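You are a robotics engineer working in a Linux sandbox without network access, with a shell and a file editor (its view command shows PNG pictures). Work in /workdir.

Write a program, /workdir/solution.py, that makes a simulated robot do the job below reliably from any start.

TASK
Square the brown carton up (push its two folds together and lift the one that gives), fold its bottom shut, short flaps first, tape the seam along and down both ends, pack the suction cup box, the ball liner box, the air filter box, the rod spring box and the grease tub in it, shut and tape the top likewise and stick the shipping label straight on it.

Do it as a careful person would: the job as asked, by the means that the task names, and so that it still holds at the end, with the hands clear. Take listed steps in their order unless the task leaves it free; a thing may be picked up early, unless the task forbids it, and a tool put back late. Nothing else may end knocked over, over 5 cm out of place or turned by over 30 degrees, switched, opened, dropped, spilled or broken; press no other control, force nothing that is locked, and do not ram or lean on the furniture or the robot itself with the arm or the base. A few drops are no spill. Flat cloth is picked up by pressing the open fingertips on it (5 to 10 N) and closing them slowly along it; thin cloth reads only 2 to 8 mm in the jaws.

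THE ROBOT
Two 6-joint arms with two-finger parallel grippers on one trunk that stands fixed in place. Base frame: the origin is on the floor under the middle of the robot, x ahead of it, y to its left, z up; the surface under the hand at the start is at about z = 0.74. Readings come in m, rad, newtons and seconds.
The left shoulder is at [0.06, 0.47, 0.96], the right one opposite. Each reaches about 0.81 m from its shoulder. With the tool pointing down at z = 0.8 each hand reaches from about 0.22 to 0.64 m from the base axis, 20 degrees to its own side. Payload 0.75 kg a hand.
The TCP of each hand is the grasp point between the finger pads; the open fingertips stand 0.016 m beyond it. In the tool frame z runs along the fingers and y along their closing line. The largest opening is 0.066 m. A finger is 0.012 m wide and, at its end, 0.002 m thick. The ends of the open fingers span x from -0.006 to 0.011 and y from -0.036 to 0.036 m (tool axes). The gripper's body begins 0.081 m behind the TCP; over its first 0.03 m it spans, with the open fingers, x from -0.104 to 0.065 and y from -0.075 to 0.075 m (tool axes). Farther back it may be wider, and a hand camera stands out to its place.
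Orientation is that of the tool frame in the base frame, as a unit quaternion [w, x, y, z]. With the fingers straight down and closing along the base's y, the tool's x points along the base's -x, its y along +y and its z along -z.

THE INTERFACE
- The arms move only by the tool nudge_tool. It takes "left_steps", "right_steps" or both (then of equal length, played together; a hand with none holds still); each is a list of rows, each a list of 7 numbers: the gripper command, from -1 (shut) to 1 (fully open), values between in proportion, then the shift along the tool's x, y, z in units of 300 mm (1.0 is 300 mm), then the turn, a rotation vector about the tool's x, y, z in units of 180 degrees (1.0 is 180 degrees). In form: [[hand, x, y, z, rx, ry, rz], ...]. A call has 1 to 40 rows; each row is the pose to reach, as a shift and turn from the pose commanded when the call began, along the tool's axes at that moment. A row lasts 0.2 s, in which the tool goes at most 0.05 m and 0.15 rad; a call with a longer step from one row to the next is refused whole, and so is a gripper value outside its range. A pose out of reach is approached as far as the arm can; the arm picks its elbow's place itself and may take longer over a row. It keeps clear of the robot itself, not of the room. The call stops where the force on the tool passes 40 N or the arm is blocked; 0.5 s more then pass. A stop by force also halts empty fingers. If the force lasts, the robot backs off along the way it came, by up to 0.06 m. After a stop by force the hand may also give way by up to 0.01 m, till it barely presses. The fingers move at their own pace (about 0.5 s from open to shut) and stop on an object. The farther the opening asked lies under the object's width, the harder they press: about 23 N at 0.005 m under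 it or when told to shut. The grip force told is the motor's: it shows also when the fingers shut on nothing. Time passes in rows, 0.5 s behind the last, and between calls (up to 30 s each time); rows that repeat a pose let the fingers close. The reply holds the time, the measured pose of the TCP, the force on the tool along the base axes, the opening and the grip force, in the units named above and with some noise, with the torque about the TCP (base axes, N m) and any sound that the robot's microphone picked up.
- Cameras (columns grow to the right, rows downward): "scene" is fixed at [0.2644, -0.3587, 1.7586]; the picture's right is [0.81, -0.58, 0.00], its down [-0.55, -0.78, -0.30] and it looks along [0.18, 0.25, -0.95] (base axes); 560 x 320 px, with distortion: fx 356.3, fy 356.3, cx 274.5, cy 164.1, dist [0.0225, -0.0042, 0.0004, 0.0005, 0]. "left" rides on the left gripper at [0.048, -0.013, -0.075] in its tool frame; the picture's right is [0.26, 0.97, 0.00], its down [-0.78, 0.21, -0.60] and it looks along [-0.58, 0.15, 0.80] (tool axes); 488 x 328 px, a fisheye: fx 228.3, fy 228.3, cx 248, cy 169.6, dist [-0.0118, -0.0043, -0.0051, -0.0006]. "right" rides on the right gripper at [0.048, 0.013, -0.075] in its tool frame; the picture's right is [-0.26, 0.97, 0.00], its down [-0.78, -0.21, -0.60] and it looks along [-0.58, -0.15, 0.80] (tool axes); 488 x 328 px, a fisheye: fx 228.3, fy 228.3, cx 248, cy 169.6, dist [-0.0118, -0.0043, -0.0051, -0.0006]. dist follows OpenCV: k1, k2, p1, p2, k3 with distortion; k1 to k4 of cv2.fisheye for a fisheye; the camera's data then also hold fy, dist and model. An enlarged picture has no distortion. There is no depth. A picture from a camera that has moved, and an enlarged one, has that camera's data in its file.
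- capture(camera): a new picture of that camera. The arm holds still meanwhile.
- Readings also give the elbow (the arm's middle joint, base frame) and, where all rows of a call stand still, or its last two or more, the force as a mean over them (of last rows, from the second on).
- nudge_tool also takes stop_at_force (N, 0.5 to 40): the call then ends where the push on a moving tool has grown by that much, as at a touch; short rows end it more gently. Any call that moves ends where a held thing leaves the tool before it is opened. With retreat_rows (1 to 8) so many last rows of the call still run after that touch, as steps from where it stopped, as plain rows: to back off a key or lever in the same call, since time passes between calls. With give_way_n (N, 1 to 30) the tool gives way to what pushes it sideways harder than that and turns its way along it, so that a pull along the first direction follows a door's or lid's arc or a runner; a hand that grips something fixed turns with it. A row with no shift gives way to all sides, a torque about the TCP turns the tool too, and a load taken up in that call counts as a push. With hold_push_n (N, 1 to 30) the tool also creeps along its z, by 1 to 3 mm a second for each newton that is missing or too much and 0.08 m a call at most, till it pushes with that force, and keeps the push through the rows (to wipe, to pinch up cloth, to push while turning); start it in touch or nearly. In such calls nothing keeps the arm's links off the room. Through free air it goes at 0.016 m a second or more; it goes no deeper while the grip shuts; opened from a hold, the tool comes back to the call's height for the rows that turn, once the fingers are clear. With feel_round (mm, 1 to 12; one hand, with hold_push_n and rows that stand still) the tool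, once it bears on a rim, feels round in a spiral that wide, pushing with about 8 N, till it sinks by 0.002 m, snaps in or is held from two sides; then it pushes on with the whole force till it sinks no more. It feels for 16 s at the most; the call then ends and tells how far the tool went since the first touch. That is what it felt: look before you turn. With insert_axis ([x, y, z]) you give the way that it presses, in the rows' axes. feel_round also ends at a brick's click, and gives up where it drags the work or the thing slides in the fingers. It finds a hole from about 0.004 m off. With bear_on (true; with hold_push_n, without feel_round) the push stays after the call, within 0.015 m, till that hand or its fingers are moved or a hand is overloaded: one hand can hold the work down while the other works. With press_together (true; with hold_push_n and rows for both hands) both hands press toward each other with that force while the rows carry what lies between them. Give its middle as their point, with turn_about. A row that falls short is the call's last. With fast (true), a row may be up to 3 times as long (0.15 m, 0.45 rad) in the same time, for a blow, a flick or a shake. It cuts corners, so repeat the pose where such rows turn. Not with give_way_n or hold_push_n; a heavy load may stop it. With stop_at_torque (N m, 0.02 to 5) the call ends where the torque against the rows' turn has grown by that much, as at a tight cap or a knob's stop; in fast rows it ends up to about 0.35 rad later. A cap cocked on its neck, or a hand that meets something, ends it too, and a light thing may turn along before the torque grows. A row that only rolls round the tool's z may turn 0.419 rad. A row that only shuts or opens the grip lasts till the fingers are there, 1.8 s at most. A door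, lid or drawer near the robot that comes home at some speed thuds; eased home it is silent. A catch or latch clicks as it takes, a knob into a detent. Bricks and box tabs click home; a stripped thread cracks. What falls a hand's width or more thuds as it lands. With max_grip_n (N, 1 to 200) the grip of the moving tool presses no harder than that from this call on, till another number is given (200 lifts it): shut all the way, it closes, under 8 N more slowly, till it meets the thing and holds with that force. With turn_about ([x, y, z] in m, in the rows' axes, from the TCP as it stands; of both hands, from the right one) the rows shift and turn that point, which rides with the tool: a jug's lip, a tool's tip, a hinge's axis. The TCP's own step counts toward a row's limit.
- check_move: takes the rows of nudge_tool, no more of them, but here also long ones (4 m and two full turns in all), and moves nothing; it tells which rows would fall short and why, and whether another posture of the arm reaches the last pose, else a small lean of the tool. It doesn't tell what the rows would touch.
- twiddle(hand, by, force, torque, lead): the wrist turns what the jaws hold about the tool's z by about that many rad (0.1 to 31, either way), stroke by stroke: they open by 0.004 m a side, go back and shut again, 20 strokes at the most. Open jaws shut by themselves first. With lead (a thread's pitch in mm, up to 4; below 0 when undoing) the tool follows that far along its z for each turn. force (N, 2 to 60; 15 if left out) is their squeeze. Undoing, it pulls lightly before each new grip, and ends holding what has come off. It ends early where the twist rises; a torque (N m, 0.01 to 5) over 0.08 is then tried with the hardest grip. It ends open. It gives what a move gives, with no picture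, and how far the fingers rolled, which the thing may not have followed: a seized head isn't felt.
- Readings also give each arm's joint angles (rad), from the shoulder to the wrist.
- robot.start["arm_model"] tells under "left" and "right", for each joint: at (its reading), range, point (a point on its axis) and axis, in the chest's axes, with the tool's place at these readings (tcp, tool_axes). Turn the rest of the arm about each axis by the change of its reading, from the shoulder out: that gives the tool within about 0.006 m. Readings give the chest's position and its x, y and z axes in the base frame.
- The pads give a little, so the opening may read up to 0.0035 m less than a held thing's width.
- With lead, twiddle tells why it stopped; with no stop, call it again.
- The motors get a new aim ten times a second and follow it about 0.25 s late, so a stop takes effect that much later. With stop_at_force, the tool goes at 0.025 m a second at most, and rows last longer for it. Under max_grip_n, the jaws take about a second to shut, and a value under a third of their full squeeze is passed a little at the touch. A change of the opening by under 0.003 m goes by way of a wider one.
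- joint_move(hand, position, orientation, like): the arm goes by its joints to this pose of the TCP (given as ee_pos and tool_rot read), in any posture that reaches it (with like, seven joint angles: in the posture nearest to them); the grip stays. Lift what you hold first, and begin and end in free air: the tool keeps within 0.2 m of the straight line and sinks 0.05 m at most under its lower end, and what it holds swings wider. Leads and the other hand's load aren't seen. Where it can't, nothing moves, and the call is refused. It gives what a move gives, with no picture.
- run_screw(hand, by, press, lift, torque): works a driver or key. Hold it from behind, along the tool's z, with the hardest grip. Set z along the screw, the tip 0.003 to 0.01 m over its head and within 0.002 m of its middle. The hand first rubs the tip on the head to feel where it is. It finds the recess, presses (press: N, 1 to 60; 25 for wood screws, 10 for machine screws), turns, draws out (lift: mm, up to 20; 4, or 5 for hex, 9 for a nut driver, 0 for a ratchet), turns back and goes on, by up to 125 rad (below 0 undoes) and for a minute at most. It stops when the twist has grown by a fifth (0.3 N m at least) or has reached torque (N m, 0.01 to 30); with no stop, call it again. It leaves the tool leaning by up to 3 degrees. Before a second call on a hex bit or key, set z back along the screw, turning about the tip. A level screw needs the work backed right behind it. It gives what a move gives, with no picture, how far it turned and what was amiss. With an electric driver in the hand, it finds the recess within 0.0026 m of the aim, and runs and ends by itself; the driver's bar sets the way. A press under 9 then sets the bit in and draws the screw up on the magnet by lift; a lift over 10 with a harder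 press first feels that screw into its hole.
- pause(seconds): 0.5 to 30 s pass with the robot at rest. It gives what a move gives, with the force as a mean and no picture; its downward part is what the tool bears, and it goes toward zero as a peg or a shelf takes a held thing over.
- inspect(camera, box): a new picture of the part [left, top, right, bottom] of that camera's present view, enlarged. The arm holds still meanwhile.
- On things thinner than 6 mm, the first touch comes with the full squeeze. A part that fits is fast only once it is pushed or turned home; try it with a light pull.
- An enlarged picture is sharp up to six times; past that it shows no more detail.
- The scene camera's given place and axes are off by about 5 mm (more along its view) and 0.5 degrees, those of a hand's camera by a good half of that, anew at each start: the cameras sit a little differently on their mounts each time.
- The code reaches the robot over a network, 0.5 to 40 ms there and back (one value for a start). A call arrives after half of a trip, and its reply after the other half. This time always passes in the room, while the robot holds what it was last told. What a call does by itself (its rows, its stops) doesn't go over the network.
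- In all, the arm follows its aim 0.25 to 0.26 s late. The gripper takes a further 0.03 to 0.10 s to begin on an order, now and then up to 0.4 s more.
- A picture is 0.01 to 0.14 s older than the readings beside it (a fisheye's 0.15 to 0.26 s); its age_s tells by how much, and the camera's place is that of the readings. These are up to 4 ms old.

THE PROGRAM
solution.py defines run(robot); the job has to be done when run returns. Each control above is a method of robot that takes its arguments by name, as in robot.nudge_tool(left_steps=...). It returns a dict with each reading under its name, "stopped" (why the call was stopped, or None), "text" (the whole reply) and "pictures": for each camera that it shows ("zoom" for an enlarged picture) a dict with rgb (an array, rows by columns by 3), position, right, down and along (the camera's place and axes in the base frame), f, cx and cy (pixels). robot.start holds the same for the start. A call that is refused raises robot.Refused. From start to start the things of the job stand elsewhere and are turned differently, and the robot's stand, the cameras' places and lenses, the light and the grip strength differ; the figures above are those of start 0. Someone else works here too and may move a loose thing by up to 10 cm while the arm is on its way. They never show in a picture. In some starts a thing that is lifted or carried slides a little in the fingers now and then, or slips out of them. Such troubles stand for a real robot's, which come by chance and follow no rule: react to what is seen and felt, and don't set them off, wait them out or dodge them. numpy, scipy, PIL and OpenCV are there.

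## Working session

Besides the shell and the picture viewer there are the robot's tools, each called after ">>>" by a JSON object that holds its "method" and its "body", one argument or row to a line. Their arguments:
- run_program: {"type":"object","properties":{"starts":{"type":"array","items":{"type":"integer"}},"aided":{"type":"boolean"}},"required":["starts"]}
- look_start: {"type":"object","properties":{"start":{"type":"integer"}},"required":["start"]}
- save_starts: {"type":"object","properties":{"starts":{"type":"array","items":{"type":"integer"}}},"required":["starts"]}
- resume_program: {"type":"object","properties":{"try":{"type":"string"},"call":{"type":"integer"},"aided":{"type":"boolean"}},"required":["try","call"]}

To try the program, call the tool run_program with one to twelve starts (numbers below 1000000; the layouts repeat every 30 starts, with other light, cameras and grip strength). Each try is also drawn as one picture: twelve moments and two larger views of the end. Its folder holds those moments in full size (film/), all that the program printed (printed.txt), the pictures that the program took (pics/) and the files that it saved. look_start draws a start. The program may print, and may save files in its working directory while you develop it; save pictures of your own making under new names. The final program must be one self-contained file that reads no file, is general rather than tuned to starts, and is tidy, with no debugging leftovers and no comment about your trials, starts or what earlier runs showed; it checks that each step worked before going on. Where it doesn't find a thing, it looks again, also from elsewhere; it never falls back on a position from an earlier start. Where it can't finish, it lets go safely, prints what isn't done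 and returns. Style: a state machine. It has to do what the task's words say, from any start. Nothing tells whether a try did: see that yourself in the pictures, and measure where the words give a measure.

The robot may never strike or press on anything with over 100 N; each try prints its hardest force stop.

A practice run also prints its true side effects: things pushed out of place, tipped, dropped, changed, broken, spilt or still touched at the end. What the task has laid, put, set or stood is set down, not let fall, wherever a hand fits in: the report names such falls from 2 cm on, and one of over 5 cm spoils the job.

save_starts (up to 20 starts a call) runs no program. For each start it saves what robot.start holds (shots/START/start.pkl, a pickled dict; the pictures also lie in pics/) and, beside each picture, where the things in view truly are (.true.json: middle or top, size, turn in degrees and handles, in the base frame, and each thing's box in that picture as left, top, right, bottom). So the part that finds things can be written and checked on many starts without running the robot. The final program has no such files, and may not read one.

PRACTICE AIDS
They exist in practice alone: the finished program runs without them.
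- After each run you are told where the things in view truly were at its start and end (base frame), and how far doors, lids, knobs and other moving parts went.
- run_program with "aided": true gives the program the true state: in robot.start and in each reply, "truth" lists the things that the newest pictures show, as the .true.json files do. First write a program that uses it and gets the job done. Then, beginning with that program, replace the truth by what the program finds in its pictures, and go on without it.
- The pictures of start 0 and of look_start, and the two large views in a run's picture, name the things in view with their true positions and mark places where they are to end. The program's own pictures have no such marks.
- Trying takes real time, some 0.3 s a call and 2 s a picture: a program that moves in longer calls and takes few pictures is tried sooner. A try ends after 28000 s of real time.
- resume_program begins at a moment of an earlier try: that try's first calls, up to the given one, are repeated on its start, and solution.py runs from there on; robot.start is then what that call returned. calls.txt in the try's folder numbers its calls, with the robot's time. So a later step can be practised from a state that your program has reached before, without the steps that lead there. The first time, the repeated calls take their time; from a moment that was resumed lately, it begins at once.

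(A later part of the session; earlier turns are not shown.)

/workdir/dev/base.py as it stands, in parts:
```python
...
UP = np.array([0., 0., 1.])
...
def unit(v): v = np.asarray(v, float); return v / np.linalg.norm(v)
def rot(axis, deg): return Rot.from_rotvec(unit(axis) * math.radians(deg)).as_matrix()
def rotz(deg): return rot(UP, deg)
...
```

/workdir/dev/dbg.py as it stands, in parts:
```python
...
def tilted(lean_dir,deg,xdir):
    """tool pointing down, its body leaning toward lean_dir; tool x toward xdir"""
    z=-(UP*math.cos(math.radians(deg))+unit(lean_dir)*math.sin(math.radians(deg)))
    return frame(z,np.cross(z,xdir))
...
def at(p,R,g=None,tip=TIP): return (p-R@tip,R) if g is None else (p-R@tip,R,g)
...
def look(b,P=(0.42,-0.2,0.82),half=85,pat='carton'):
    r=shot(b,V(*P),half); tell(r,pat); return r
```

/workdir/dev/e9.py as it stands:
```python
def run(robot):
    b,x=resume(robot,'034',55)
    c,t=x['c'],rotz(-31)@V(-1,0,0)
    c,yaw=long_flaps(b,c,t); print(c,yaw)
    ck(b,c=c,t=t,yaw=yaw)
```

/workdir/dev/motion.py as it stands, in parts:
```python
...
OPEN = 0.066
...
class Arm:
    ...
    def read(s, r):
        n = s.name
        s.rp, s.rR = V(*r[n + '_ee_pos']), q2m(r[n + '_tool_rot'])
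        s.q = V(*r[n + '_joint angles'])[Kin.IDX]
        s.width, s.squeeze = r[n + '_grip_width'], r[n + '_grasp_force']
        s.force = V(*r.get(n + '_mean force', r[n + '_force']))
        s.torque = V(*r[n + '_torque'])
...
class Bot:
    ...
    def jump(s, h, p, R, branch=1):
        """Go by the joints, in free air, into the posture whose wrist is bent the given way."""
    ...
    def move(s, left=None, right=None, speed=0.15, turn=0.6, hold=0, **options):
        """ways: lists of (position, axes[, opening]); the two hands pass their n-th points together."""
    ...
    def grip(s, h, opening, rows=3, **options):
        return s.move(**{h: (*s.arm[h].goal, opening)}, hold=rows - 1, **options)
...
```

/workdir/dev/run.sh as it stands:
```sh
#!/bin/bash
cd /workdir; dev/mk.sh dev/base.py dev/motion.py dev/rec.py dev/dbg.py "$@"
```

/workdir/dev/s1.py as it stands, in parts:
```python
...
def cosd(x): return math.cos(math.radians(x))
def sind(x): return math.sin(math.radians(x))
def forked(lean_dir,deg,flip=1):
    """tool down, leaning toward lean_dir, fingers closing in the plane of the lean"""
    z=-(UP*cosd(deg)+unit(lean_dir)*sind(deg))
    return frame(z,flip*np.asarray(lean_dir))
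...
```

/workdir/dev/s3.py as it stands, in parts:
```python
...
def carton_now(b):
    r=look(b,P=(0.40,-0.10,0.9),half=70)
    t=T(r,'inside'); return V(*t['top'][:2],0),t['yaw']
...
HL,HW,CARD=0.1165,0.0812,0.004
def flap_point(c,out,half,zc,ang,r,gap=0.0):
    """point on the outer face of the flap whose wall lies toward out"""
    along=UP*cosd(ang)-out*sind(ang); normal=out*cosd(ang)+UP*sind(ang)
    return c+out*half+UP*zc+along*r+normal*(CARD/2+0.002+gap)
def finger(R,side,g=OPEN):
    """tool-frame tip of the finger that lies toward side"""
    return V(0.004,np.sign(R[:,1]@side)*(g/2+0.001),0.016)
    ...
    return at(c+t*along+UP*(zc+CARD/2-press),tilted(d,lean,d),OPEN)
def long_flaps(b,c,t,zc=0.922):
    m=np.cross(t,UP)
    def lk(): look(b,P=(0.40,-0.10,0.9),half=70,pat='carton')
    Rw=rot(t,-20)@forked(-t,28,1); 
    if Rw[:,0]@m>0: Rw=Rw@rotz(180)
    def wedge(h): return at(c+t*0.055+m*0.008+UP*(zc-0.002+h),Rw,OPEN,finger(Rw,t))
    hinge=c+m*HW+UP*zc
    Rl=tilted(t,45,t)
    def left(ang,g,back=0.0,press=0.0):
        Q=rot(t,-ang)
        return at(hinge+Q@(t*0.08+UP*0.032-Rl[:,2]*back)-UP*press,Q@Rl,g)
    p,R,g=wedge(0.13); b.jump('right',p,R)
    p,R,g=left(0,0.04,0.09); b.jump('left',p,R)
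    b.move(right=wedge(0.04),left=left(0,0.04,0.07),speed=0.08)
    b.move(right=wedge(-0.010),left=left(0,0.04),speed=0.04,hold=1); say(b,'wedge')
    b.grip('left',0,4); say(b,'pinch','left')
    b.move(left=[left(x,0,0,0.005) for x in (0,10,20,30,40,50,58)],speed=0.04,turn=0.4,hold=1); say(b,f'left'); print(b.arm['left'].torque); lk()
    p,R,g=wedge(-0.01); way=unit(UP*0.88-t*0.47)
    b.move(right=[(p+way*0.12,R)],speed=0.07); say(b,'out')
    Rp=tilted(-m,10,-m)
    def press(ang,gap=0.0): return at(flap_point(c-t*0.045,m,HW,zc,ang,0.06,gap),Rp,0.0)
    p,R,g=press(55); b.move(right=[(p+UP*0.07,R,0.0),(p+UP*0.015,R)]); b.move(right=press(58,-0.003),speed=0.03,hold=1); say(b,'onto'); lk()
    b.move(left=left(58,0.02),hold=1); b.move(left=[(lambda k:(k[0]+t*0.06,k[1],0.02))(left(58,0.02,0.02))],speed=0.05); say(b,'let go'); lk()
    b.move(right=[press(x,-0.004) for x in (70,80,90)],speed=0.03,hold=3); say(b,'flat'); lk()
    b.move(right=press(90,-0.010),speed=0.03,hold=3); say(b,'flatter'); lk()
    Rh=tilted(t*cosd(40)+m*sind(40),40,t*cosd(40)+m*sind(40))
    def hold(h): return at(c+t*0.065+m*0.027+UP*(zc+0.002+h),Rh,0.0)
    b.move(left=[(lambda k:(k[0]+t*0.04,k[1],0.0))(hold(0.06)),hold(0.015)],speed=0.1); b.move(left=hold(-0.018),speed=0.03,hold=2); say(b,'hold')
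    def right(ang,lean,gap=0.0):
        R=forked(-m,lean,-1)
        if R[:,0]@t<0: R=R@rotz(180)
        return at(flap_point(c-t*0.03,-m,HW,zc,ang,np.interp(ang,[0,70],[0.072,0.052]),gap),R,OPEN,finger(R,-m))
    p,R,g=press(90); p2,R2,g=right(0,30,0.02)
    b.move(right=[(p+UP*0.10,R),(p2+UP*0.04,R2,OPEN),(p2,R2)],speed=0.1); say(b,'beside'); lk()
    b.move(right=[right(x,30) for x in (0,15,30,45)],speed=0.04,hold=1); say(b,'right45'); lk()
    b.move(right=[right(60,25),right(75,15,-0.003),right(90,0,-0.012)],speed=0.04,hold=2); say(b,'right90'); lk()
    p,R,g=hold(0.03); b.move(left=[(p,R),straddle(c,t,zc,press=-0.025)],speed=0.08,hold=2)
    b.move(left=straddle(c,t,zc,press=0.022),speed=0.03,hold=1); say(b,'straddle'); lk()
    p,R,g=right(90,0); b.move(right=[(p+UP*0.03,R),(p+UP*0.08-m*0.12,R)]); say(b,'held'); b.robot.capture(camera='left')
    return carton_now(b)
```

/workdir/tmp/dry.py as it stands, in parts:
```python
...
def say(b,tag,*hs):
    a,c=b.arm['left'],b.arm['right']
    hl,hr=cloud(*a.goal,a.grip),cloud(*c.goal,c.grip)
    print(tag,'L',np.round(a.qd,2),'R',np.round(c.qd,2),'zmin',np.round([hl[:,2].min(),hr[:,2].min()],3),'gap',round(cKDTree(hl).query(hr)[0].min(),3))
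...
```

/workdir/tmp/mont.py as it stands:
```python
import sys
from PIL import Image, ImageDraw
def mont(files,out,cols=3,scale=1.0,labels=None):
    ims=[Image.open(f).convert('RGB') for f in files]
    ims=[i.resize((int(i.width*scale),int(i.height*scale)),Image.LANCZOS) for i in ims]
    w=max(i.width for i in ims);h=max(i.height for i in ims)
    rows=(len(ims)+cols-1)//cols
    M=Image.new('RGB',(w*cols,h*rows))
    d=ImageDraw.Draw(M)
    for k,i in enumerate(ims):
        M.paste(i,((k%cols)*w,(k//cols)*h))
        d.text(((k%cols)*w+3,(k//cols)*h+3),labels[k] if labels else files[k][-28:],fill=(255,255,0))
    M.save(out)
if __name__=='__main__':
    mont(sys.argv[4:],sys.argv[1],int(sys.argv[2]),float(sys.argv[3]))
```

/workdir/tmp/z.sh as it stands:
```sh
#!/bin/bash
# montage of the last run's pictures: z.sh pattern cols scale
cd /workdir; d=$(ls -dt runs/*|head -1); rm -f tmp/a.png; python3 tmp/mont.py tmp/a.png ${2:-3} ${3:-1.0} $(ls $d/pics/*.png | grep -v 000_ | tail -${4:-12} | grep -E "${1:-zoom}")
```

```bash
cd /workdir; cat runs/037_start9/printed.txt; tmp/z.sh "zoom" 3 0.9 12
```

```text
#60 wedge l p [0.367 0.015 0.968] err [-0.8 -0.8 -0.5] [ 0.1  0.2 -0.1] F [-2.  5.  1.] w 0.04 
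#60 wedge r p [ 0.393 -0.077  0.915] err [-0.7  2.   5.6] [ 0.8 -0.2  0.2] F [-1.  2.  5.] w 0.066 
#61 pinch l p [0.368 0.014 0.968] err [-0.3 -1.7  0.1] [-0.2 -0.  -0.2] F [-2.  2.  1.] w 0.0025 
#62 left l p [ 0.349 -0.017  0.951] err [1.6 0.6 9.9] [-2.1 -0.2  0.2] F [-0.  8.  6.] w 0.0027 
#62 left r p [ 0.393 -0.078  0.914] err [-0.2  1.8  4.6] [ 0.8 -0.2  0.1] F [-1. -1.  5.] w 0.066 
[-0.81  0.81 -0.21]
    c [0.366, -0.17, 0.871] y-31.0 t90; c back bottom flap 54; c back top flap 0; c back wall 92; c front bottom flap -0; c left bottom flap 97; c left wall 88; c right bottom flap 97; c right wall 88
#64 out l p [ 0.35  -0.017  0.952] err [ 2.3  0.1 10.9] [-1.8 -1.   0.1] F [0. 4. 5.] w 0.0037 
#64 out r p [ 0.44  -0.107  1.017] err [-1.6  1.4  1.8] [ 0.1 -0.2  0.1] F [-7. -5. -3.] w 0.066 
#66 onto l p [ 0.349 -0.018  0.95 ] err [ 1.2 -0.2  8.4] [-1.9 -0.3  0.3] F [-0.  4.  4.] w 0.0025 
#66 onto r p [ 0.458 -0.093  0.982] err [ 1.2  1.8 10.6] [ 0.9 -1.2 -0. ] F [6. 6. 6.] w 0.0 
    c [0.374, -0.171, 0.872] y-29.0 t90; c back bottom flap 56; c back wall 92; c front bottom flap -2; c left bottom flap 87; c left top flap -0; c left wall 88; c right bottom flap 88; c right wall 88
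#69 let go l p [0.277 0.01  0.953] err [-0.7 -0.8 -0.8] [ 0.1 -0.3 -0. ] F [ 1. -7. -2.] w 0.0195 
#69 let go r p [ 0.457 -0.094  0.98 ] err [0.3 0.9 8.4] [ 0.7 -0.9  0.1] F [3. 2. 2.] w 0.0 
    c [0.342, -0.192, 0.871] y-35.0 t90; c back bottom flap 31; c back wall 91; c front bottom flap -1; c left bottom flap 83; c left top flap -0; c left wall 89; c right bottom flap 87; c right wall 89
#71 flat l p [0.277 0.01  0.953] err [-0.9 -0.4 -0.8] [ 0.1 -0.3 -0. ] F [ 1. -7. -2.] w 0.0195 
#71 flat r p [ 0.452 -0.101  0.939] err [-0.1  1.9  0.6] [ 0.2 -0.5  0.1] F [6. 6. 2.] w 0.0 
    c [0.32, -0.213, 0.871] y-41.0 t90; c back bottom flap 29; c back top flap -0; c back wall 91; c front bottom flap -1; c left bottom flap 83; c left wall 89; c right bottom flap 87; c right wall 89
#73 flatter l p [0.277 0.01  0.953] err [-0.9 -0.3 -0.6] [ 0.1 -0.3 -0. ] F [ 1. -7. -2.] w 0.0195 
#73 flatter r p [ 0.452 -0.101  0.936] err [-0.3  2.1  3.6] [ 0.6 -0.4  0.3] F [1. 2. 2.] w 0.0 
    c [0.319, -0.214, 0.871] y-41.0 t90; c back bottom flap 29; c back top flap -0; c back wall 91; c front bottom flap -1; c left bottom flap 83; c left wall 89; c right bottom flap 87; c right wall 89
#76 hold l p [ 0.36  -0.034  0.923] err [1.8 1.1 1.9] [-0.2 -0.1  0.2] F [ 0. -1.  3.] w 0.0 
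#76 hold r p [ 0.451 -0.102  0.936] err [-0.7  1.4  3.1] [ 0.5 -0.3  0.3] F [-0.  0.  1.] w 0.0 
#77 beside l p [ 0.36  -0.034  0.921] err [1.7 1.4 0.4] [-0.1 -0.1  0.3] F [-1. -0.  2.] w 0.0 
#77 beside r p [ 0.388 -0.189  1.026] err [ 0.4 -0.6  1.5] [-0.  -0.3 -0.3] F [0. 1. 2.] w 0.0658 
    c [0.318, -0.218, 0.871] y-40.0 t90; c back bottom flap 28; c back top flap -1; c back wall 91; c front bottom flap -1; c left bottom flap 82; c left top flap -0; c left wall 89; c right bottom flap 87
#79 right45 l p [ 0.359 -0.034  0.921] err [ 1.5  1.8 -0.3] [-0.1 -0.1  0.3] F [0. 0. 3.] w 0.0 
#79 right45 r p [ 0.421 -0.136  0.996] err [ 0.2 -1.8 -1.3] [-0.   0.  -0.3] F [-4. -5. -1.] w 0.0658 
    c [0.318, -0.218, 0.871] y-40.0 t90; c back bottom flap 28; c back top flap -1; c back wall 91; c front bottom flap -1; c left bottom flap 82; c left wall 89; c right bottom flap 86; c right wall 89
#81 right90 l p [ 0.359 -0.034  0.92 ] err [ 1.5  1.9 -0.8] [0.  0.  0.3] F [-1.  0.  2.] w 0.0 
#81 right90 r p [ 0.434 -0.114  0.931] err [ 0.1 -2.   1. ] [ 0.1 -0.4 -0.2] F [-5. -6. -1.] w 0.0658 
    c [0.318, -0.218, 0.871] y-40.0 t90; c back bottom flap 28; c back top flap -1; c back wall 91; c front bottom flap -1; c left bottom flap 82; c left wall 89; c right bottom flap 86; c right wall 89
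#84 straddle l p [ 0.348 -0.058  0.936] err [ 7.7 -0.7 19. ] [-1.8 -1.1  1. ] F [-1.  4. 13.] w 0.0655 
#84 straddle r p [ 0.435 -0.115  0.934] err [ 1.  -2.1  3.5] [-0.1 -0.3 -0.2] F [-4. -5.  4.] w 0.066 
    c [0.336, -0.259, 0.871] y-22.0 t90; c back bottom flap 20; c back top flap -5; c back wall 91; c front bottom flap -1; c left bottom flap 79; c left wall 89; c right bottom flap 86; c right top flap 0; c right wall 89
#86 held l p [ 0.341 -0.057  0.919] err [ 0.9 -0.1  1.5] [-0.2 -0.2  0.1] F [-1. -1.  2.] w 0.0656 
#86 held r p [ 0.373 -0.213  1.021] err [ 1.4  2.5 -0.6] [ 0.1 -0.3 -0.1] F [4. 4. 1.] w 0.0658 
    c [0.312, -0.293, 0.871] y-25.0 t90; c back bottom flap 19; c back top flap -1; c back wall 92; c front bottom flap -1; c left bottom flap 78; c left wall 88; c right bottom flap 86; c right wall 88
[ 0.347 -0.219  0.   ] -25.0
CHECKPOINT 88
```

View /workdir/tmp/a.png

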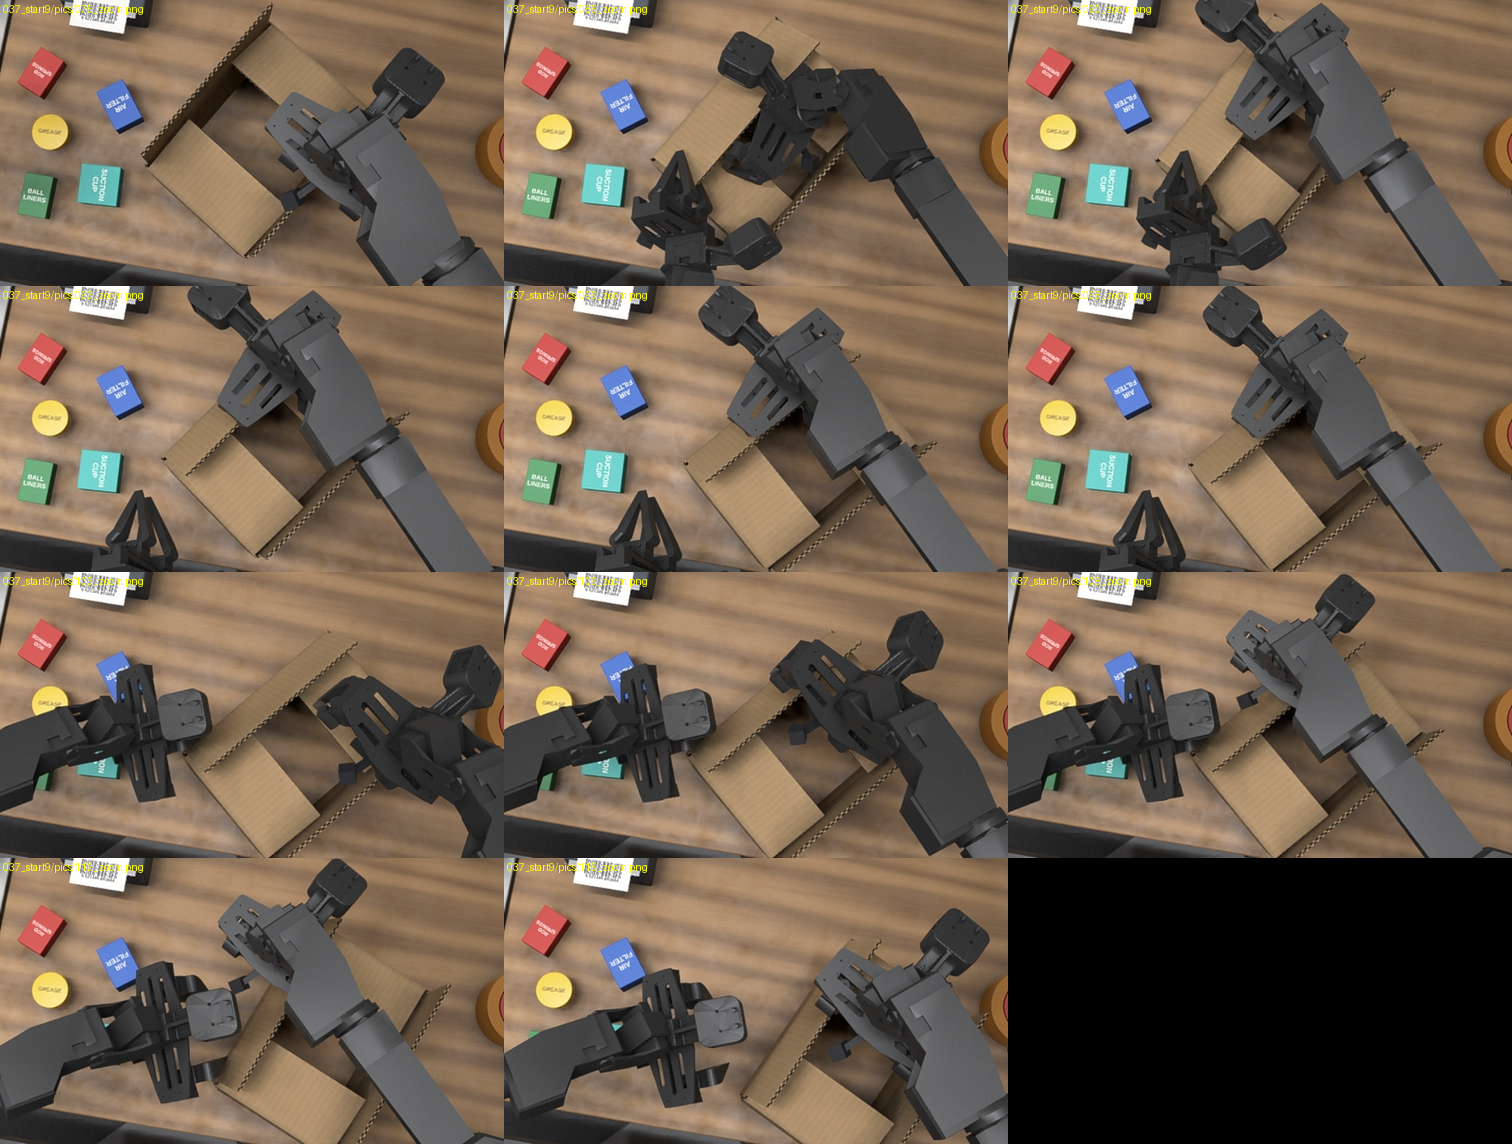

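```bash
cd /workdir; for r in 032 034 035 036; do echo == $r; cat runs/${r}_start9/printed.txt | cut -c1-230; done
```

```text
== 032
#37 outside l p [0.428 0.05  0.994] err [ 0.4 -0.5  1. ] [-0.2 -0.1  0.1] F [-0.  1.  2.] w 0.0 
#37 outside r p [ 0.414 -0.245  0.994] err [ 0.5 -0.8  0.8] [ 0.  -0.3 -0.3] F [-0.  1.  2.] w 0.0 
#38 90 l p [ 0.431 -0.03   0.95 ] err [ 7.2  2.2 10.7] [-1.1 -1.   0.5] F [-4.  8.  2.] w 0.0 
#38 90 r p [ 0.42  -0.163  0.945] err [ 2.8 -0.4  5.5] [ 0.8 -0.5 -0.3] F [-3. -3.  4.] w 0.0 
    c back bottom flap 0; c front bottom flap 1; c left bottom flap 77; c right bottom flap 79
#40 135 l p [ 0.423 -0.027  0.906] err [-0.6 -3.3  9.4] [-1.1 -0.9 -0.2] F [-4.  4.  4.] w 0.0 
#40 135 r p [ 0.419 -0.167  0.903] err [2.1 3.1 6.3] [ 0.7 -0.7 -0.1] F [1. 1. 7.] w 0.0 
    c back bottom flap 0; c left bottom flap 122; c right bottom flap 124
#42 150 l p [ 0.422 -0.023  0.903] err [-2.4 -9.9 17.3] [-1.9 -1.5 -0.8] F [  6. -10.   6.] w 0.0 
#42 150 r p [ 0.42  -0.17   0.899] err [ 3.  11.6 13.7] [ 1.7 -2.2  1. ] F [ 4.  6. 12.] w 0.0 
    c back bottom flap 3; c left bottom flap 127; c right bottom flap 128
    c [0.334, -0.09, 0.871] y-93.0 t90; c back bottom flap 2; c front bottom flap 1; c left bottom flap 68; c left top flap -0; c left wall 90; c right bottom flap 69; c right top flap 0; c right wall 90
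CHECKPOINT 46
== 034
#51 pinch r p [ 0.334 -0.089  0.986] err [0.3 0.4 2.1] [ 0.4 -0.2 -0. ] F [-0.  0.  1.] w 0.0024 
#52 turned r p [ 0.359 -0.169  0.986] err [-0.2  1.6  0.2] [ 0.1 -0.2 -0.1] F [4. 6. 2.] w 0.0024 
    c [0.36, -0.169, 0.871] y-31.0 t90; c back bottom flap 1; c back wall 92; c front bottom flap -0; c front top flap 1; c left bottom flap 68; c left wall 88; c right bottom flap 69; c right wall 88
[ 0.402 -0.099  0.   ] -31.0
CHECKPOINT 55
#59 outside l p [0.377 0.017 1.002] err [0.4 0.5 0.5] [ 0.1 -0.  -0. ] F [1. 0. 2.] w 0.066 
#59 outside r p [ 0.329 -0.182  0.987] err [ 0.   0.3 -0.4] [-0.3 -0.3 -0.2] F [1. 1. 2.] w 0.0 
#60 45 l p [0.403 0.002 0.994] err [53.6 33.2  5.6] [ 0.  -1.9  6.3] F [ 3. 20.  6.] w 0.066 
#60 45 r p [ 0.362 -0.144  0.981] err [ 5.3 -9.2  9.2] [ 0.3 -0.6 -1.1] F [-16. -22.  14.] w 0.0 
    c back bottom flap 7; c front bottom flap 7; c left bottom flap 68; c right bottom flap 69
#62 98 l p [0.421 0.009 0.987] err [0.4 0.5 0.2] [-0.1  0.  -0. ] F [-1.  3. -1.] w 0.066 stopped in row 4 (left hand): the arm was blocked; the commanded pose is now the measured one
#62 98 r p [ 0.369 -0.138  0.971] err [-0.1 -0.2  0.3] [-0.  0. -0.] F [ 1. -1. -1.] w 0.0 stopped in row 4 (left hand): the arm was blocked; the commanded pose is now the measured one
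    c back bottom flap 4; c front bottom flap 4; c left bottom flap 68; c right bottom flap 69
#64 straddle l p [ 0.424 -0.     0.977] err [-0.   0.4 -0.2] [-0.1  0.2  0.1] F [ 2. -2. -0.] w 0.066 stopped in row 15 (left hand): the arm was blocked; the commanded pose is now the measured one
#64 straddle r p [ 0.371 -0.143  0.97 ] err [ 1.3 -5.3 -0.5] [-0.7  0.3 -0.2] F [-2. -3.  0.] w 0.0 stopped in row 15 (left hand): the arm was blocked; the commanded pose is now the measured one
#65 held l p [ 0.424 -0.001  0.976] err [-0.6 -0.2 -0.3] [-0.1  0.1  0.1] F [ 2. -1. -1.] w 0.066 
#65 held r p [ 0.309 -0.226  1.03 ] err [ 3.8 -1.2 10.6] [ 0.9 -1.  -0.1] F [2. 2. 2.] w 0.0 
    c [0.395, -0.15, 0.871] y-36.0 t90; c back bottom flap 2; c back top flap 0; c back wall 91; c front bottom flap 1; c left bottom flap 68; c left top flap -0; c left wall 89; c right bottom flap 69
[ 0.443 -0.083  0.   ] -36.0
CHECKPOINT 67
== 035
#61 wedge l p [0.416 0.02  0.996] err [ 0.7  0.1 -5.7] [0.4 0.5 0.3] F [ 9. -6.  1.] w 0.0 
#61 wedge r p [ 0.39  -0.076  0.916] err [-0.4  1.5  5.9] [ 0.7 -0.3  0.1] F [1. 1. 5.] w 0.066 
    c [0.366, -0.172, 0.871] y-30.0 t90; c back bottom flap 1; c back top flap 0; c back wall 92; c front bottom flap -0; c left bottom flap 96; c left wall 88; c right bottom flap 95; c right wall 88
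#63 left55 l p [ 0.393 -0.031  0.983] err [12.9  8.2  7.2] [-0.4 -0.7  1.7] F [2. 3. 5.] w 0.0 
#63 left55 r p [ 0.391 -0.078  0.914] err [-0.1  0.2  4.2] [ 0.5 -0.4  0. ] F [-1. -1.  4.] w 0.0659 
    c [0.361, -0.203, 0.871] y-26.0 t90; c back bottom flap 7; c back top flap -2; c back wall 92; c front bottom flap -0; c left bottom flap 99; c left wall 88; c right bottom flap 93; c right wall 88
    c [0.367, -0.22, 0.871] y-23.0 t90; c back bottom flap 1; c back top flap -2; c back wall 92; c front bottom flap -0; c left bottom flap 68; c left wall 88; c right bottom flap 79; c right wall 88
#67 left90 l p [ 0.376 -0.044  0.926] err [-0.1  0.6  2. ] [-0.1 -0.1  0.2] F [-0. -0.  2.] w 0.0 
#67 left90 r p [ 0.376 -0.104  1.048] err [ 1.  -0.4 -1.5] [-0.2  0.2 -0.1] F [ 1.  0. -4.] w 0.066 
    c [0.365, -0.226, 0.871] y-22.0 t90; c back bottom flap 1; c back top flap -1; c back wall 92; c front bottom flap -0; c left bottom flap 68; c left top flap -0; c left wall 88; c right bottom flap 76
#70 right90 l p [ 0.377 -0.043  0.924] err [ 0.3  1.  -0.5] [ 0.1 -0.   0.3] F [-2.  2.  1.] w 0.0 
#70 right90 r p [ 0.466 -0.136  0.936] err [ 3.8 -3.6  4.2] [ 0.4 -0.4 -0.4] F [-7. -7.  0.] w 0.0656 
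    c [0.393, -0.226, 0.873] y-12.0 t91; c back bottom flap -5; c back top flap 0; c back wall 92; c front bottom flap 0; c left bottom flap 68; c left wall 88; c right bottom flap 90; c right wall 88
#73 straddle l p [ 0.34  -0.057  0.923] err [-0.3 -0.   1.9] [-0.2 -0.3 -0.1] F [1. 0. 3.] w 0.066 
#73 straddle r p [ 0.466 -0.135  0.935] err [ 3.8 -3.   3.4] [ 0.3 -0.6 -0.4] F [-4. -5. -1.] w 0.066 
    c [0.418, -0.237, 0.871] y4.0 t90; c back bottom flap -0; c back top flap 0; c back wall 92; c front bottom flap 0; c left bottom flap 68; c left wall 88; c right bottom flap 90; c right wall 88
#75 held l p [ 0.34  -0.058  0.922] err [-0.5 -0.3  1.1] [-0.1 -0.2 -0.1] F [ 1. -0.  2.] w 0.066 
#75 held r p [ 0.402 -0.233  1.022] err [ 1.4  1.8 -0.1] [-0.  -0.4 -0. ] F [6. 4. 2.] w 0.066 
    c [0.41, -0.258, 0.871] y2.0 t90; c back bottom flap -0; c back top flap 0; c back wall 93; c front bottom flap -1; c left bottom flap 68; c left top flap -0; c left wall 87; c right bottom flap 69
[ 0.407 -0.176  0.   ] 2.0
CHECKPOINT 77
== 036
#60 wedge l p [0.367 0.016 0.968] err [-1.  -0.5 -0.4] [0.  0.1 0.1] F [-2.  5.  1.] w 0.04 
#60 wedge r p [ 0.393 -0.077  0.916] err [-0.7  2.   5.9] [ 0.8 -0.2  0.2] F [-1.  2.  5.] w 0.066 
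#61 pinch l p [0.367 0.015 0.968] err [-1.1 -1.2 -0.2] [-0.3  0.2  0. ] F [-3.  6.  0.] w 0.0025 
#62 left30 l p [ 0.358 -0.003  0.964] err [2.  0.6 6.7] [-1.2 -0.   0.6] F [-1.  6.  3.] w 0.0027 
#62 left30 r p [ 0.393 -0.078  0.914] err [-0.3  1.5  4.5] [ 0.9 -0.3  0.1] F [0. 1. 4.] w 0.066 
[-0.48  0.18 -0.05]
    c [0.366, -0.17, 0.871] y-31.0 t90; c back bottom flap 26; c back top flap 0; c back wall 92; c front bottom flap -0; c left bottom flap 97; c left wall 88; c right bottom flap 97; c right wall 88
#64 left60 l p [ 0.349 -0.018  0.952] err [ 1.4  0.5 11.7] [-3.7  0.1  1.2] F [-1.  9.  6.] w 0.0027 
#64 left60 r p [ 0.393 -0.078  0.914] err [0.  1.1 4.3] [ 0.9 -0.3 -0. ] F [-1. -2.  8.] w 0.066 
[-1.51  1.38 -0.36]
    c [0.366, -0.17, 0.871] y-31.0 t89; c back bottom flap 54; c back top flap 0; c back wall 92; c front bottom flap -1; c left bottom flap 98; c left wall 88; c right bottom flap 98; c right wall 88
#66 out l p [ 0.346 -0.021  0.953] err [-1.1 -3.  13.3] [-2.  -0.9 -0.2] F [-0.  2.  5.] w 0.003 
#66 out r p [ 0.404 -0.119  1.037] err [-0.   1.5 -2.3] [-0.2  0.3  0.3] F [ 0.  1. -4.] w 0.066 
    c [0.369, -0.175, 0.876] y-30.0 t89; c back bottom flap 54; c back top flap 0; c back wall 92; c front bottom flap -5; c left bottom flap 86; c left top flap -0; c left wall 88; c right bottom flap 89
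#68 beside l p [ 0.346 -0.021  0.953] err [-1.  -3.1 13.2] [-2.1 -0.8 -0.2] F [-1.  2.  5.] w 0.0027 
#68 beside r p [ 0.404 -0.202  1.015] err [ 0.4 -1.4  0.2] [-0.3 -0.1 -0. ] F [0. 1. 2.] w 0.066 
#69 right90 l p [0.371 0.001 0.951] err [23.3 18.8 11.1] [-2.2 -0.5  4.7] F [ 0. 12.  7.] w 0.0026 
#69 right90 r p [ 0.445 -0.155  0.957] err [  7.8 -10.1   0.9] [-0.6 -0.5 -1.1] F [ -3. -11.   8.] w 0.066 
    c [0.412, -0.147, 0.871] y-22.0 t89; c back bottom flap 56; c back wall 92; c front bottom flap -4; c left bottom flap 86; c left top flap -0; c left wall 88; c right bottom flap 89; c right wall 88
#71 rolled l p [ 0.37  -0.001  0.951] err [22.6 17.2 11.4] [-2.2 -0.6  4.3] F [3. 8. 7.] w 0.0026 
#71 rolled r p [ 0.452 -0.145  0.95 ] err [  7.1 -12.3   2.6] [-0.4 -0.3 -1.2] F [ -7. -11.   4.] w 0.066 
    c [0.411, -0.149, 0.871] y-22.0 t89; c back bottom flap 56; c back wall 92; c front bottom flap -5; c left bottom flap 86; c left top flap -0; c left wall 88; c right bottom flap 89; c right wall 88
#74 let go l p [0.279 0.009 0.951] err [ 1.2 -0.5 -1. ] [0.3 0.1 0.1] F [ 1. -8. -2.] w 0.0196 
#74 let go r p [ 0.446 -0.134  0.948] err [ 1.2 -1.3  1.2] [-0.1 -0.2 -0.1] F [-3. -3.  0.] w 0.066 
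    c [0.393, -0.139, 0.871] y-1.0 t90; c back bottom flap 30; c back wall 92; c front bottom flap -1; c front top flap 1; c left bottom flap 81; c left wall 88; c right bottom flap 88; c right wall 88
#76 level l p [0.279 0.01  0.951] err [ 1.1  0.1 -0.9] [0.1 0.  0.2] F [ 1. -8. -2.] w 0.0197 
#76 level r p [ 0.451 -0.126  0.935] err [ 0.9 -1.5  3.1] [ 0.2 -0.5 -0.1] F [-6. -6. -0.] w 0.0659 
    c [0.393, -0.139, 0.871] y-2.0 t90; c back bottom flap 30; c back wall 92; c front bottom flap -1; c front top flap 1; c left bottom flap 81; c left wall 88; c right bottom flap 90; c right wall 88
#79 straddle l p [ 0.327 -0.07   0.993] err [-0.7 -0.2 -0. ] [-0.1  0.1  0. ] F [-3.  5.  2.] w 0.0659 stopped in row 7 (left hand): the force on the tool passed its limit at 41 N (the readings are from after the stop); the comman
#79 straddle r p [ 0.485 -0.172  0.934] err [ 35.7 -47.1   2.3] [-2.1 -1.8 -3.7] F [-1. -2.  1.] w 0.066 stopped in row 7 (left hand): the force on the tool passed its limit at 41 N (the readings are from after the stop); the comm
    c [0.43, -0.186, 0.871] y4.0 t90; c back bottom flap 37; c back wall 92; c front bottom flap 1; c front top flap 10; c left bottom flap 83; c left wall 88; c right bottom flap 91; c right wall 88
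#81 held l p [ 0.327 -0.07   0.993] err [-0.6 -0.2  0.1] [-0.1  0.1  0. ] F [-2.  3. -1.] w 0.066 
#81 held r p [ 0.414 -0.267  1.027] err [ 26.  -39.3   5.3] [-1.9 -1.7 -3.5] F [6. 3. 1.] w 0.066 
    c [0.415, -0.222, 0.871] y-7.0 t90; c back bottom flap 31; c back wall 92; c front bottom flap -1; c left bottom flap 81; c left top flap -0; c left wall 88; c right bottom flap 88; c right wall 88
[ 0.425 -0.141  0.   ] -7.0
CHECKPOINT 83
```

```bash
cd /workdir
python - <<'E'
s=open('dev/s3.py').read()
i=s.index('def long_flaps')
s=s[:i]+'''def long_flaps(b,c,t,zc=0.922):
    m=np.cross(t,UP)
    def lk(): look(b,P=(0.40,-0.10,0.9),half=70,pat='carton')
    Rw=rot(t,-20)@forked(-t,28,1); 
    if Rw[:,0]@m>0: Rw=Rw@rotz(180)
    def wedge(h): return at(c+t*0.055+m*0.008+UP*(zc-0.002+h),Rw,OPEN,finger(Rw,t))
    hinge=c+m*HW+UP*zc
    Rl=tilted(t,45,t)
    def left(ang,g,back=0.0,press=0.0):
        Q=rot(t,-ang)
        return at(hinge+Q@(t*0.085+UP*0.04-Rl[:,2]*back)-UP*press,Q@Rl,g)
    p,R,g=wedge(0.13); b.jump('right',p,R)
    p,R,g=left(0,0.04,0.09); b.jump('left',p,R)
    b.move(right=wedge(0.04),left=left(0,0.04,0.07),speed=0.08)
    b.move(right=wedge(-0.010),left=left(0,0.04),speed=0.04,hold=1); say(b,'wedge')
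    b.grip('left',0,4); say(b,'pinch','left'); print(b.arm['left'].torque)
    for xs in ((0,10,20),(30,40),(52,)):
        b.move(left=[left(x,0,0,0.004) for x in xs],speed=0.04,turn=0.4,hold=2); say(b,f'left{xs[-1]}','left'); print(b.arm['left'].torque); lk()
    b.move(left=[left(x,0,0,0.002) for x in (40,30)],speed=0.04,turn=0.4,hold=2); say(b,f'back','left'); print(b.arm['left'].torque)
    b.move(left=left(30,0.04),hold=2); b.move(left=left(30,0.04,0.08),speed=0.08); say(b,'let go'); lk()
    p,R,g=wedge(-0.01); way=unit(UP*0.88-t*0.47)
    b.move(right=[(p+way*0.12,R)],speed=0.07); say(b,'out'); lk()
    def push(side,ang,gap=0.0):
        o=m*side; R=tilted(o,45,o)
        return at(flap_point(c,o,HW,zc,ang,np.interp(ang,[0,90],[0.065,0.055]),gap),R,0.0)
    def above(k,h): return (k[0]+UP*h,*k[1:])
    b.move(left=[above(left(30,0.0,0.08),0.03)],right=above(b.arm['right'].goal+(0.0,),0.02))
    b.jump('left',*above(push(1,20,0.02),0.03)[:2]); b.jump('right',*above(push(-1,0,0.02),0.05)[:2])
    b.move(left=push(1,20,0.015),right=push(-1,0,0.015)); say(b,'beside')
    b.move(left=[push(1,x) for x in (30,45,60)],right=[push(-1,x) for x in (0,4,6)],speed=0.04,hold=1); say(b,'l60'); lk()
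    b.move(left=[push(1,x) for x in (75,90,100)],right=[push(-1,x) for x in (6,8,10)],speed=0.04,hold=1); say(b,'l100'); lk()
    b.move(right=[push(-1,x) for x in (20,30,45)],speed=0.04,hold=1); say(b,'r45'); lk()
    b.move(right=[push(-1,x) for x in (60,75,90,100)],speed=0.04,hold=1); say(b,'r100'); lk()
    b.move(left=push(1,115),right=push(-1,115),speed=0.03,hold=1); say(b,'115'); lk()
    b.move(left=[push(1,x) for x in (90,70,50,35)],right=[push(-1,x) for x in (90,70,50,35)],speed=0.04)
    b.move(left=above(push(1,35,0.04),0.04),right=above(push(-1,35,0.06),0.04)); say(b,'free')
    return carton_now(b)
'''
open('dev/s3.py','w').write(s)
E
dev/run.sh dev/s1.py dev/s2.py dev/s3.py dev/e9.py; python tmp/dry.py 2>&1 | grep -v '^#' | tail -40; cat tmp/dry.py
```

```text
built
wedge L [ 1.12  0.29  1.67 -0.73  0.62  1.07] R [ 0.65  0.53  1.43  0.65  1.15 -0.73] zmin [0.959 0.878] gap 0.06
pinch L [ 1.12  0.29  1.67 -0.73  0.62  1.07] R [ 0.65  0.53  1.43  0.65  1.15 -0.73] zmin [0.959 0.878] gap 0.077
[-0.05  0.01 -0.04]
left20 L [ 1.24  0.43  1.5  -0.92  0.93  1.03] R [ 0.65  0.53  1.43  0.65  1.15 -0.73] zmin [0.952 0.878] gap 0.061
[-0.05  0.01 -0.04]
left40 L [ 1.33  0.6   1.33 -1.07  1.21  0.91] R [ 0.65  0.53  1.43  0.65  1.15 -0.73] zmin [0.94  0.878] gap 0.049
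[-0.05  0.01 -0.04]
left52 L [ 1.37  0.71  1.23 -1.17  1.35  0.82] R [ 0.65  0.53  1.43  0.65  1.15 -0.73] zmin [0.915 0.878] gap 0.044
[-0.05  0.01 -0.04]
back L [ 1.29  0.51  1.41 -1.    1.08  0.97] R [ 0.65  0.53  1.43  0.65  1.15 -0.73] zmin [0.951 0.878] gap 0.055
[-0.05  0.01 -0.04]
let go L [ 1.42  0.4   1.42 -0.95  1.24  0.95] R [ 0.65  0.53  1.43  0.65  1.15 -0.73] zmin [0.992 0.878] gap 0.091
out L [ 1.42  0.4   1.42 -0.95  1.24  0.95] R [ 0.55  0.54  1.06  0.59  1.5  -0.6 ] zmin [0.992 0.984] gap 0.141
Traceback (most recent call last):
  File "/workdir/tmp/dry.py", line 24, in <module>
    G['run'](Fake())
    ~~~~~~~~^^^^^^^^
  File "solution.py", line 442, in run
    c,yaw=long_flaps(b,c,t); print(c,yaw)
          ~~~~~~~~~~^^^^^^^
  File "solution.py", line 429, in long_flaps
    b.jump('left',*above(push(1,20,0.02),0.03)[:2]); b.jump('right',*above(push(-1,0,0.02),0.05)[:2])
    ~~~~~~^^^^^^^^^^^^^^^^^^^^^^^^^^^^^^^^^^^^^^^^^
  File "solution.py", line 169, in jump
    if not found: raise Trouble(f'{h} hand cannot reach {p}')
                  ^^^^^^^^^^^^^^^^^^^^^^^^^^^^^^^^^^^^^^^^^^^
<run_path>.Trouble: left hand cannot reach [ 0.4487 -0.0212  1.0333]
"""kinematic dry run: python3 tmp/dry.py  (uses solution.py, a perfect fake robot)"""
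import sys,pickle,os,builtins
os.makedirs('/workdir/tmp/dry_start9',exist_ok=True); os.chdir('/workdir/tmp/dry_start9')
G={'__name__':'<run_path>'}; exec(compile(open('/workdir/solution.py').read(),'solution.py','exec'),G)
import numpy as np
sys.path.insert(0,'/workdir/tmp')
from cloud import cloud
from scipy.spatial import cKDTree
st=pickle.load(open('/workdir/shots/9/start.pkl','rb'))
class Fake:
    start=st; Refused=Exception
    def __getattr__(s,n): return lambda **k: dict(stopped=None,truth=[],pictures=st['pictures'],text='')
def take(s,r):
    s.last=r; return r
G['Bot'].take=take
G['Arm'].pose=property(lambda s:s.goal)
def say(b,tag,*hs):
    a,c=b.arm['left'],b.arm['right']
    hl,hr=cloud(*a.goal,a.grip),cloud(*c.goal,c.grip)
    print(tag,'L',np.round(a.qd,2),'R',np.round(c.qd,2),'zmin',np.round([hl[:,2].min(),hr[:,2].min()],3),'gap',round(cKDTree(hl).query(hr)[0].min(),3))
G['say']=say; G['look']=lambda b,*a,**k: dict(truth=[]); G['ck']=lambda *a,**k:None; G['gun']=lambda *a,**k:None
G['Bot'].settle=lambda *a:None
G['carton_now']=lambda b:(np.array([0.40,-0.10,0]),150)
G['run'](Fake())
```

```bash
cd /workdir; python - <<'E'
s=open('dev/s3.py').read()
s=s.replace("o=m*side; R=tilted(o,45,o)","o=m*side; d=o if side<0 else m*cosd(45)+t*sind(45); R=tilted(d,45,d)")
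open('dev/s3.py','w').write(s)
E
dev/run.sh dev/s1.py dev/s2.py dev/s3.py dev/e9.py; python tmp/dry.py 2>&1 | grep -v '^#' | tail -9
```

```text
built
out L [ 1.42  0.4   1.42 -0.95  1.24  0.95] R [ 0.55  0.54  1.06  0.59  1.5  -0.6 ] zmin [0.992 0.984] gap 0.141
beside L [ 0.8   0.52  1.21  0.53  0.77 -0.79] R [ 0.63 -0.22  2.22  0.63  0.48 -0.86] zmin [0.985 0.984] gap 0.147
l60 L [ 0.89  0.6   1.19  0.5   0.68 -0.72] R [ 0.66 -0.16  2.15  0.6   0.47 -0.81] zmin [0.952 0.984] gap 0.086
l100 L [ 0.9   0.64  1.24  0.56  0.59 -0.79] R [ 0.67 -0.14  2.14  0.6   0.46 -0.81] zmin [0.914 0.983] gap 0.097
r45 L [ 0.9   0.64  1.24  0.56  0.59 -0.79] R [ 0.7  -0.02  2.07  0.62  0.4  -0.81] zmin [0.914 0.964] gap 0.06
r100 L [ 0.9   0.64  1.24  0.56  0.59 -0.79] R [ 0.72  0.12  2.1   0.92  0.27 -1.13] zmin [0.914 0.914] gap 0.022
115 L [ 0.89  0.66  1.27  0.59  0.56 -0.84] R [ 0.72  0.14  2.13  1.08  0.25 -1.3 ] zmin [0.9 0.9] gap 0.028
free L [ 0.79  0.5   1.08  0.47  0.91 -0.7 ] R [ 0.64 -0.29  2.06  0.45  0.67 -0.65] zmin [1.034 1.046] gap 0.15
[ 0.4 -0.1  0. ] 150
```

```bash
cd /workdir; python - <<'E'
s=open('dev/s3.py').read()
s=s.replace("d=o if side<0 else","d=-m*cosd(20)-t*sind(20) if side<0 else")
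open('dev/s3.py','w').write(s)
E
dev/run.sh dev/s1.py dev/s2.py dev/s3.py dev/e9.py; python tmp/dry.py 2>&1 | grep -v '^#' | tail -8
```

```text
built
beside L [ 0.8   0.52  1.21  0.53  0.77 -0.79] R [ 0.49 -0.12  2.12  0.87  0.8  -1.41] zmin [0.985 0.984] gap 0.143
l60 L [ 0.89  0.6   1.19  0.5   0.68 -0.72] R [ 0.52 -0.06  2.05  0.86  0.78 -1.38] zmin [0.952 0.984] gap 0.085
l100 L [ 0.9   0.64  1.24  0.56  0.59 -0.79] R [ 0.53 -0.05  2.04  0.86  0.78 -1.37] zmin [0.914 0.983] gap 0.098
r45 L [ 0.9   0.64  1.24  0.56  0.59 -0.79] R [ 0.57  0.06  1.97  0.89  0.72 -1.38] zmin [0.914 0.964] gap 0.063
r100 L [ 0.9   0.64  1.24  0.56  0.59 -0.79] R [ 0.59  0.19  1.99  1.04  0.62 -1.56] zmin [0.914 0.914] gap 0.024
115 L [ 0.89  0.66  1.27  0.59  0.56 -0.84] R [ 0.59  0.21  2.02  1.1   0.6  -1.64] zmin [0.9 0.9] gap 0.03
free L [ 0.79  0.5   1.08  0.47  0.91 -0.7 ] R [ 0.49 -0.18  1.96  0.74  0.95 -1.21] zmin [1.034 1.046] gap 0.146
[ 0.4 -0.1  0. ] 150
```

>>> {"method": "resume_program", "body": {
  "try": "034_start9",
  "call": 55,
  "aided": true
}}

```text
start 9: the program ran to its end; ended at 126 s after 36 calls; force stops 1, the hardest at 41 N; side effects: none; picture: runs/038_start9/film.png
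truly, at the start (base frame, m): suction cup box middle [0.324, 0.103, 0.76], turned -176.0 degrees; brown carton inside top [0.365, -0.095, 0.823], turned -90.0 degrees; ball liner box middle [0.295, 0.19, 0.755], turned -90.0 degrees; air filter box middle [0.44, 0.096, 0.76], turned 127.0 degrees; rod spring box middle [0.471, 0.218, 0.754], turned 67.0 degrees; grease tub middle [0.386, 0.185, 0.759], turned -86.0 degrees; shipping label middle [0.59, 0.14, 0.815], turned -90.0 degrees; brown carton front bottom flap middle [0.319, -0.095, 0.742], turned to 0.0 degrees (shut 90.0, open 0.0); brown carton left bottom flap middle [0.323, -0.06, 0.748], turned to 0.0 degrees (shut 90.0, open 0.0); brown carton back bottom flap middle [0.319, -0.255, 0.751], turned to 0.0 degrees (shut 90.0, open 0.0); brown carton left wall middle [0.41, -0.06, 0.748], turned to 2.0 degrees (shut 90.0, open 0.0); brown carton back wall middle [0.41, -0.255, 0.751], turned to 178.0 degrees (shut 90.0, open 0.0); brown carton left top flap middle [0.497, -0.06, 0.748], turned to 0.0 degrees (shut 90.0, open 0.0); brown carton front top flap middle [0.501, -0.095, 0.742], turned to 0.0 degrees (shut 90.0, open 0.0); brown carton back top flap middle [0.501, -0.255, 0.751], turned to 0.0 degrees (shut 90.0, open 0.0); folded teal t-shirt middle [0.386, 0.41, 0.791], turned -90.0 degrees
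truly, at the end (base frame, m): brown carton middle [0.406, -0.143, 0.871], turned -45.0 degrees; suction cup box middle [0.324, 0.103, 0.76], turned -176.0 degrees; brown carton inside top [0.464, -0.085, 0.916], turned -45.0 degrees; ball liner box middle [0.295, 0.19, 0.755], turned -90.0 degrees; air filter box middle [0.44, 0.096, 0.76], turned 127.0 degrees; rod spring box middle [0.471, 0.218, 0.754], turned 67.0 degrees; grease tub middle [0.386, 0.185, 0.759], turned -86.0 degrees; shipping label middle [0.59, 0.14, 0.815], turned -90.0 degrees; brown carton back bottom flap middle [0.515, -0.034, 0.961], turned to 14.4 degrees (shut 90.0, open 0.0); brown carton front bottom flap middle [0.407, -0.142, 0.963], turned to 1.4 degrees (shut 90.0, open 0.0); brown carton left bottom flap middle [0.41, -0.03, 0.926], turned to 79.4 degrees (shut 90.0, open 0.0); brown carton back wall middle [0.522, -0.027, 0.871], turned to 90.1 degrees (shut 90.0, open 0.0); brown carton right bottom flap middle [0.518, -0.139, 0.925], turned to 79.7 degrees (shut 90.0, open 0.0); brown carton left wall middle [0.382, -0.002, 0.871], turned to 89.9 degrees (shut 90.0, open 0.0); brown carton right wall middle [0.546, -0.168, 0.871], turned to 89.9 degrees (shut 90.0, open 0.0); brown carton back top flap middle [0.519, -0.031, 0.78], turned to 6.0 degrees (shut 90.0, open 0.0)
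truly, parts that move: brown carton front bottom flap turns from 90 (shut) to 0 (open) degrees: 0 at the start, -0.1 to 12.7 on the way, 1.4 at the end; brown carton left bottom flap turns from 90 (shut) to 0 (open) degrees: 0 at the start, 0 to 97.9 on the way, 79.4 at the end; brown carton back bottom flap turns from 90 (shut) to 0 (open) degrees: 0 at the start, -0.8 to 49.2 on the way, 14.4 at the end; brown carton left wall turns from 90 (shut) to 0 (open) degrees: 2 at the start, 2 to 89.9 on the way, 89.9 at the end; brown carton back wall turns from 90 (shut) to 0 (open) degrees: 178 at the start, 90.1 to 178 on the way, 90.1 at the end; brown carton left top flap turns from 90 (shut) to 0 (open) degrees: 0 at the start, 0 to 0 on the way, -0 at the end; brown carton front top flap turns from 90 (shut) to 0 (open) degrees: 0 at the start, -4.1 to 1 on the way, -0.4 at the end; brown carton back top flap turns from 90 (shut) to 0 (open) degrees: 0 at the start, -1.7 to 17.4 on the way, 6 at the end
 t90; c back bottom flap 21; c back top flap 1; c back wall 92; c front bottom flap 3; c left bottom flap 77; c left wall 88; c right bottom flap 88; c right wall 88
#81 l100 l p [ 0.455 -0.043  0.949] err [41.6 25.4 18.9] [-1.  -2.   4.2] F [ 4. 12. 10.] w 0.0 
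#81 l100 r p [ 0.361 -0.179  0.994] err [-1.  -7.8 -5.8] [-1.1  0.8  0.1] F [-11. -14.   1.] w 0.0 
    c [0.381, -0.19, 0.872] y-36.0 t90; c back bottom flap 14; c back top flap -2; c back wall 90; c front bottom flap 11; c left bottom flap 78; c left wall 90; c right bottom flap 81; c right wall 90
#83 r45 l p [ 0.477 -0.023  0.946] err [63.4 45.  15.4] [-0.3 -2.5  5.9] F [ 5. 22. 11.] w 0.0 
#83 r45 r p [ 0.389 -0.16   0.992] err [  9.8 -17.1  10.5] [ 0.2 -0.7 -1.7] F [-15. -24.  15.] w 0.0 
    c [0.407, -0.174, 0.871] y-33.0 t91; c back bottom flap 15; c back top flap 17; c back wall 90; c front bottom flap 13; c left bottom flap 78; c left wall 90; c right bottom flap 81; c right wall 90
#85 r100 l p [ 0.484 -0.015  0.945] err [70.7 52.7 14.6] [-0.1 -2.6  6.7] F [-3.  5.  2.] w 0.0 stopped in row 3 (right hand): the force on the tool passed its limit at 41 N (the readings are from after the stop); the commanded pose is now the measured one
#85 r100 r p [ 0.396 -0.158  0.991] err [0.4 0.3 0.3] [0. 0. 0.] F [-0. -2.  2.] w 0.0 stopped in row 3 (right hand): the force on the tool passed its limit at 41 N (the readings are from after the stop); the commanded pose is now the measured one
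    c [0.42, -0.171, 0.872] y-32.0 t91; c back bottom flap 14; c back top flap 16; c back wall 90; c front bottom flap 11; c left bottom flap 79; c left wall 90; c right bottom flap 79; c right wall 90
#87 115 l p [0.507 0.003 0.946] err [92.1 68.8 29.2] [-1.  -3.6  8.8] F [2. 7. 7.] w 0.0 
#87 115 r p [ 0.398 -0.142  0.931] err [12.6 -9.3 14.5] [ 0.9 -1.4 -2. ] F [ 2. -8. 11.] w 0.0 
    c [0.441, -0.153, 0.871] y-32.0 t91; c back bottom flap 15; c back top flap 17; c back wall 90; c front bottom flap 2; c front top flap -4; c left bottom flap 79; c left wall 90; c right bottom flap 80
#90 free l p [0.497 0.031 1.073] err [54.8 51.2 21.5] [-0.6 -2.7  6.1] F [-1.  0. -2.] w 0.0 
#90 free r p [ 0.346 -0.19   1.07 ] err [-3.7  1.5  6.7] [ 0.5 -1.3 -0.1] F [ 0.  0. -3.] w 0.0 
    c [0.406, -0.143, 0.871] y-45.0 t90; c back bottom flap 14; c back top flap 6; c back wall 90; c front bottom flap 1; c left bottom flap 79; c left wall 90; c right bottom flap 80; c right wall 90
[ 0.464 -0.085  0.   ] -45.0
CHECKPOINT 91
```

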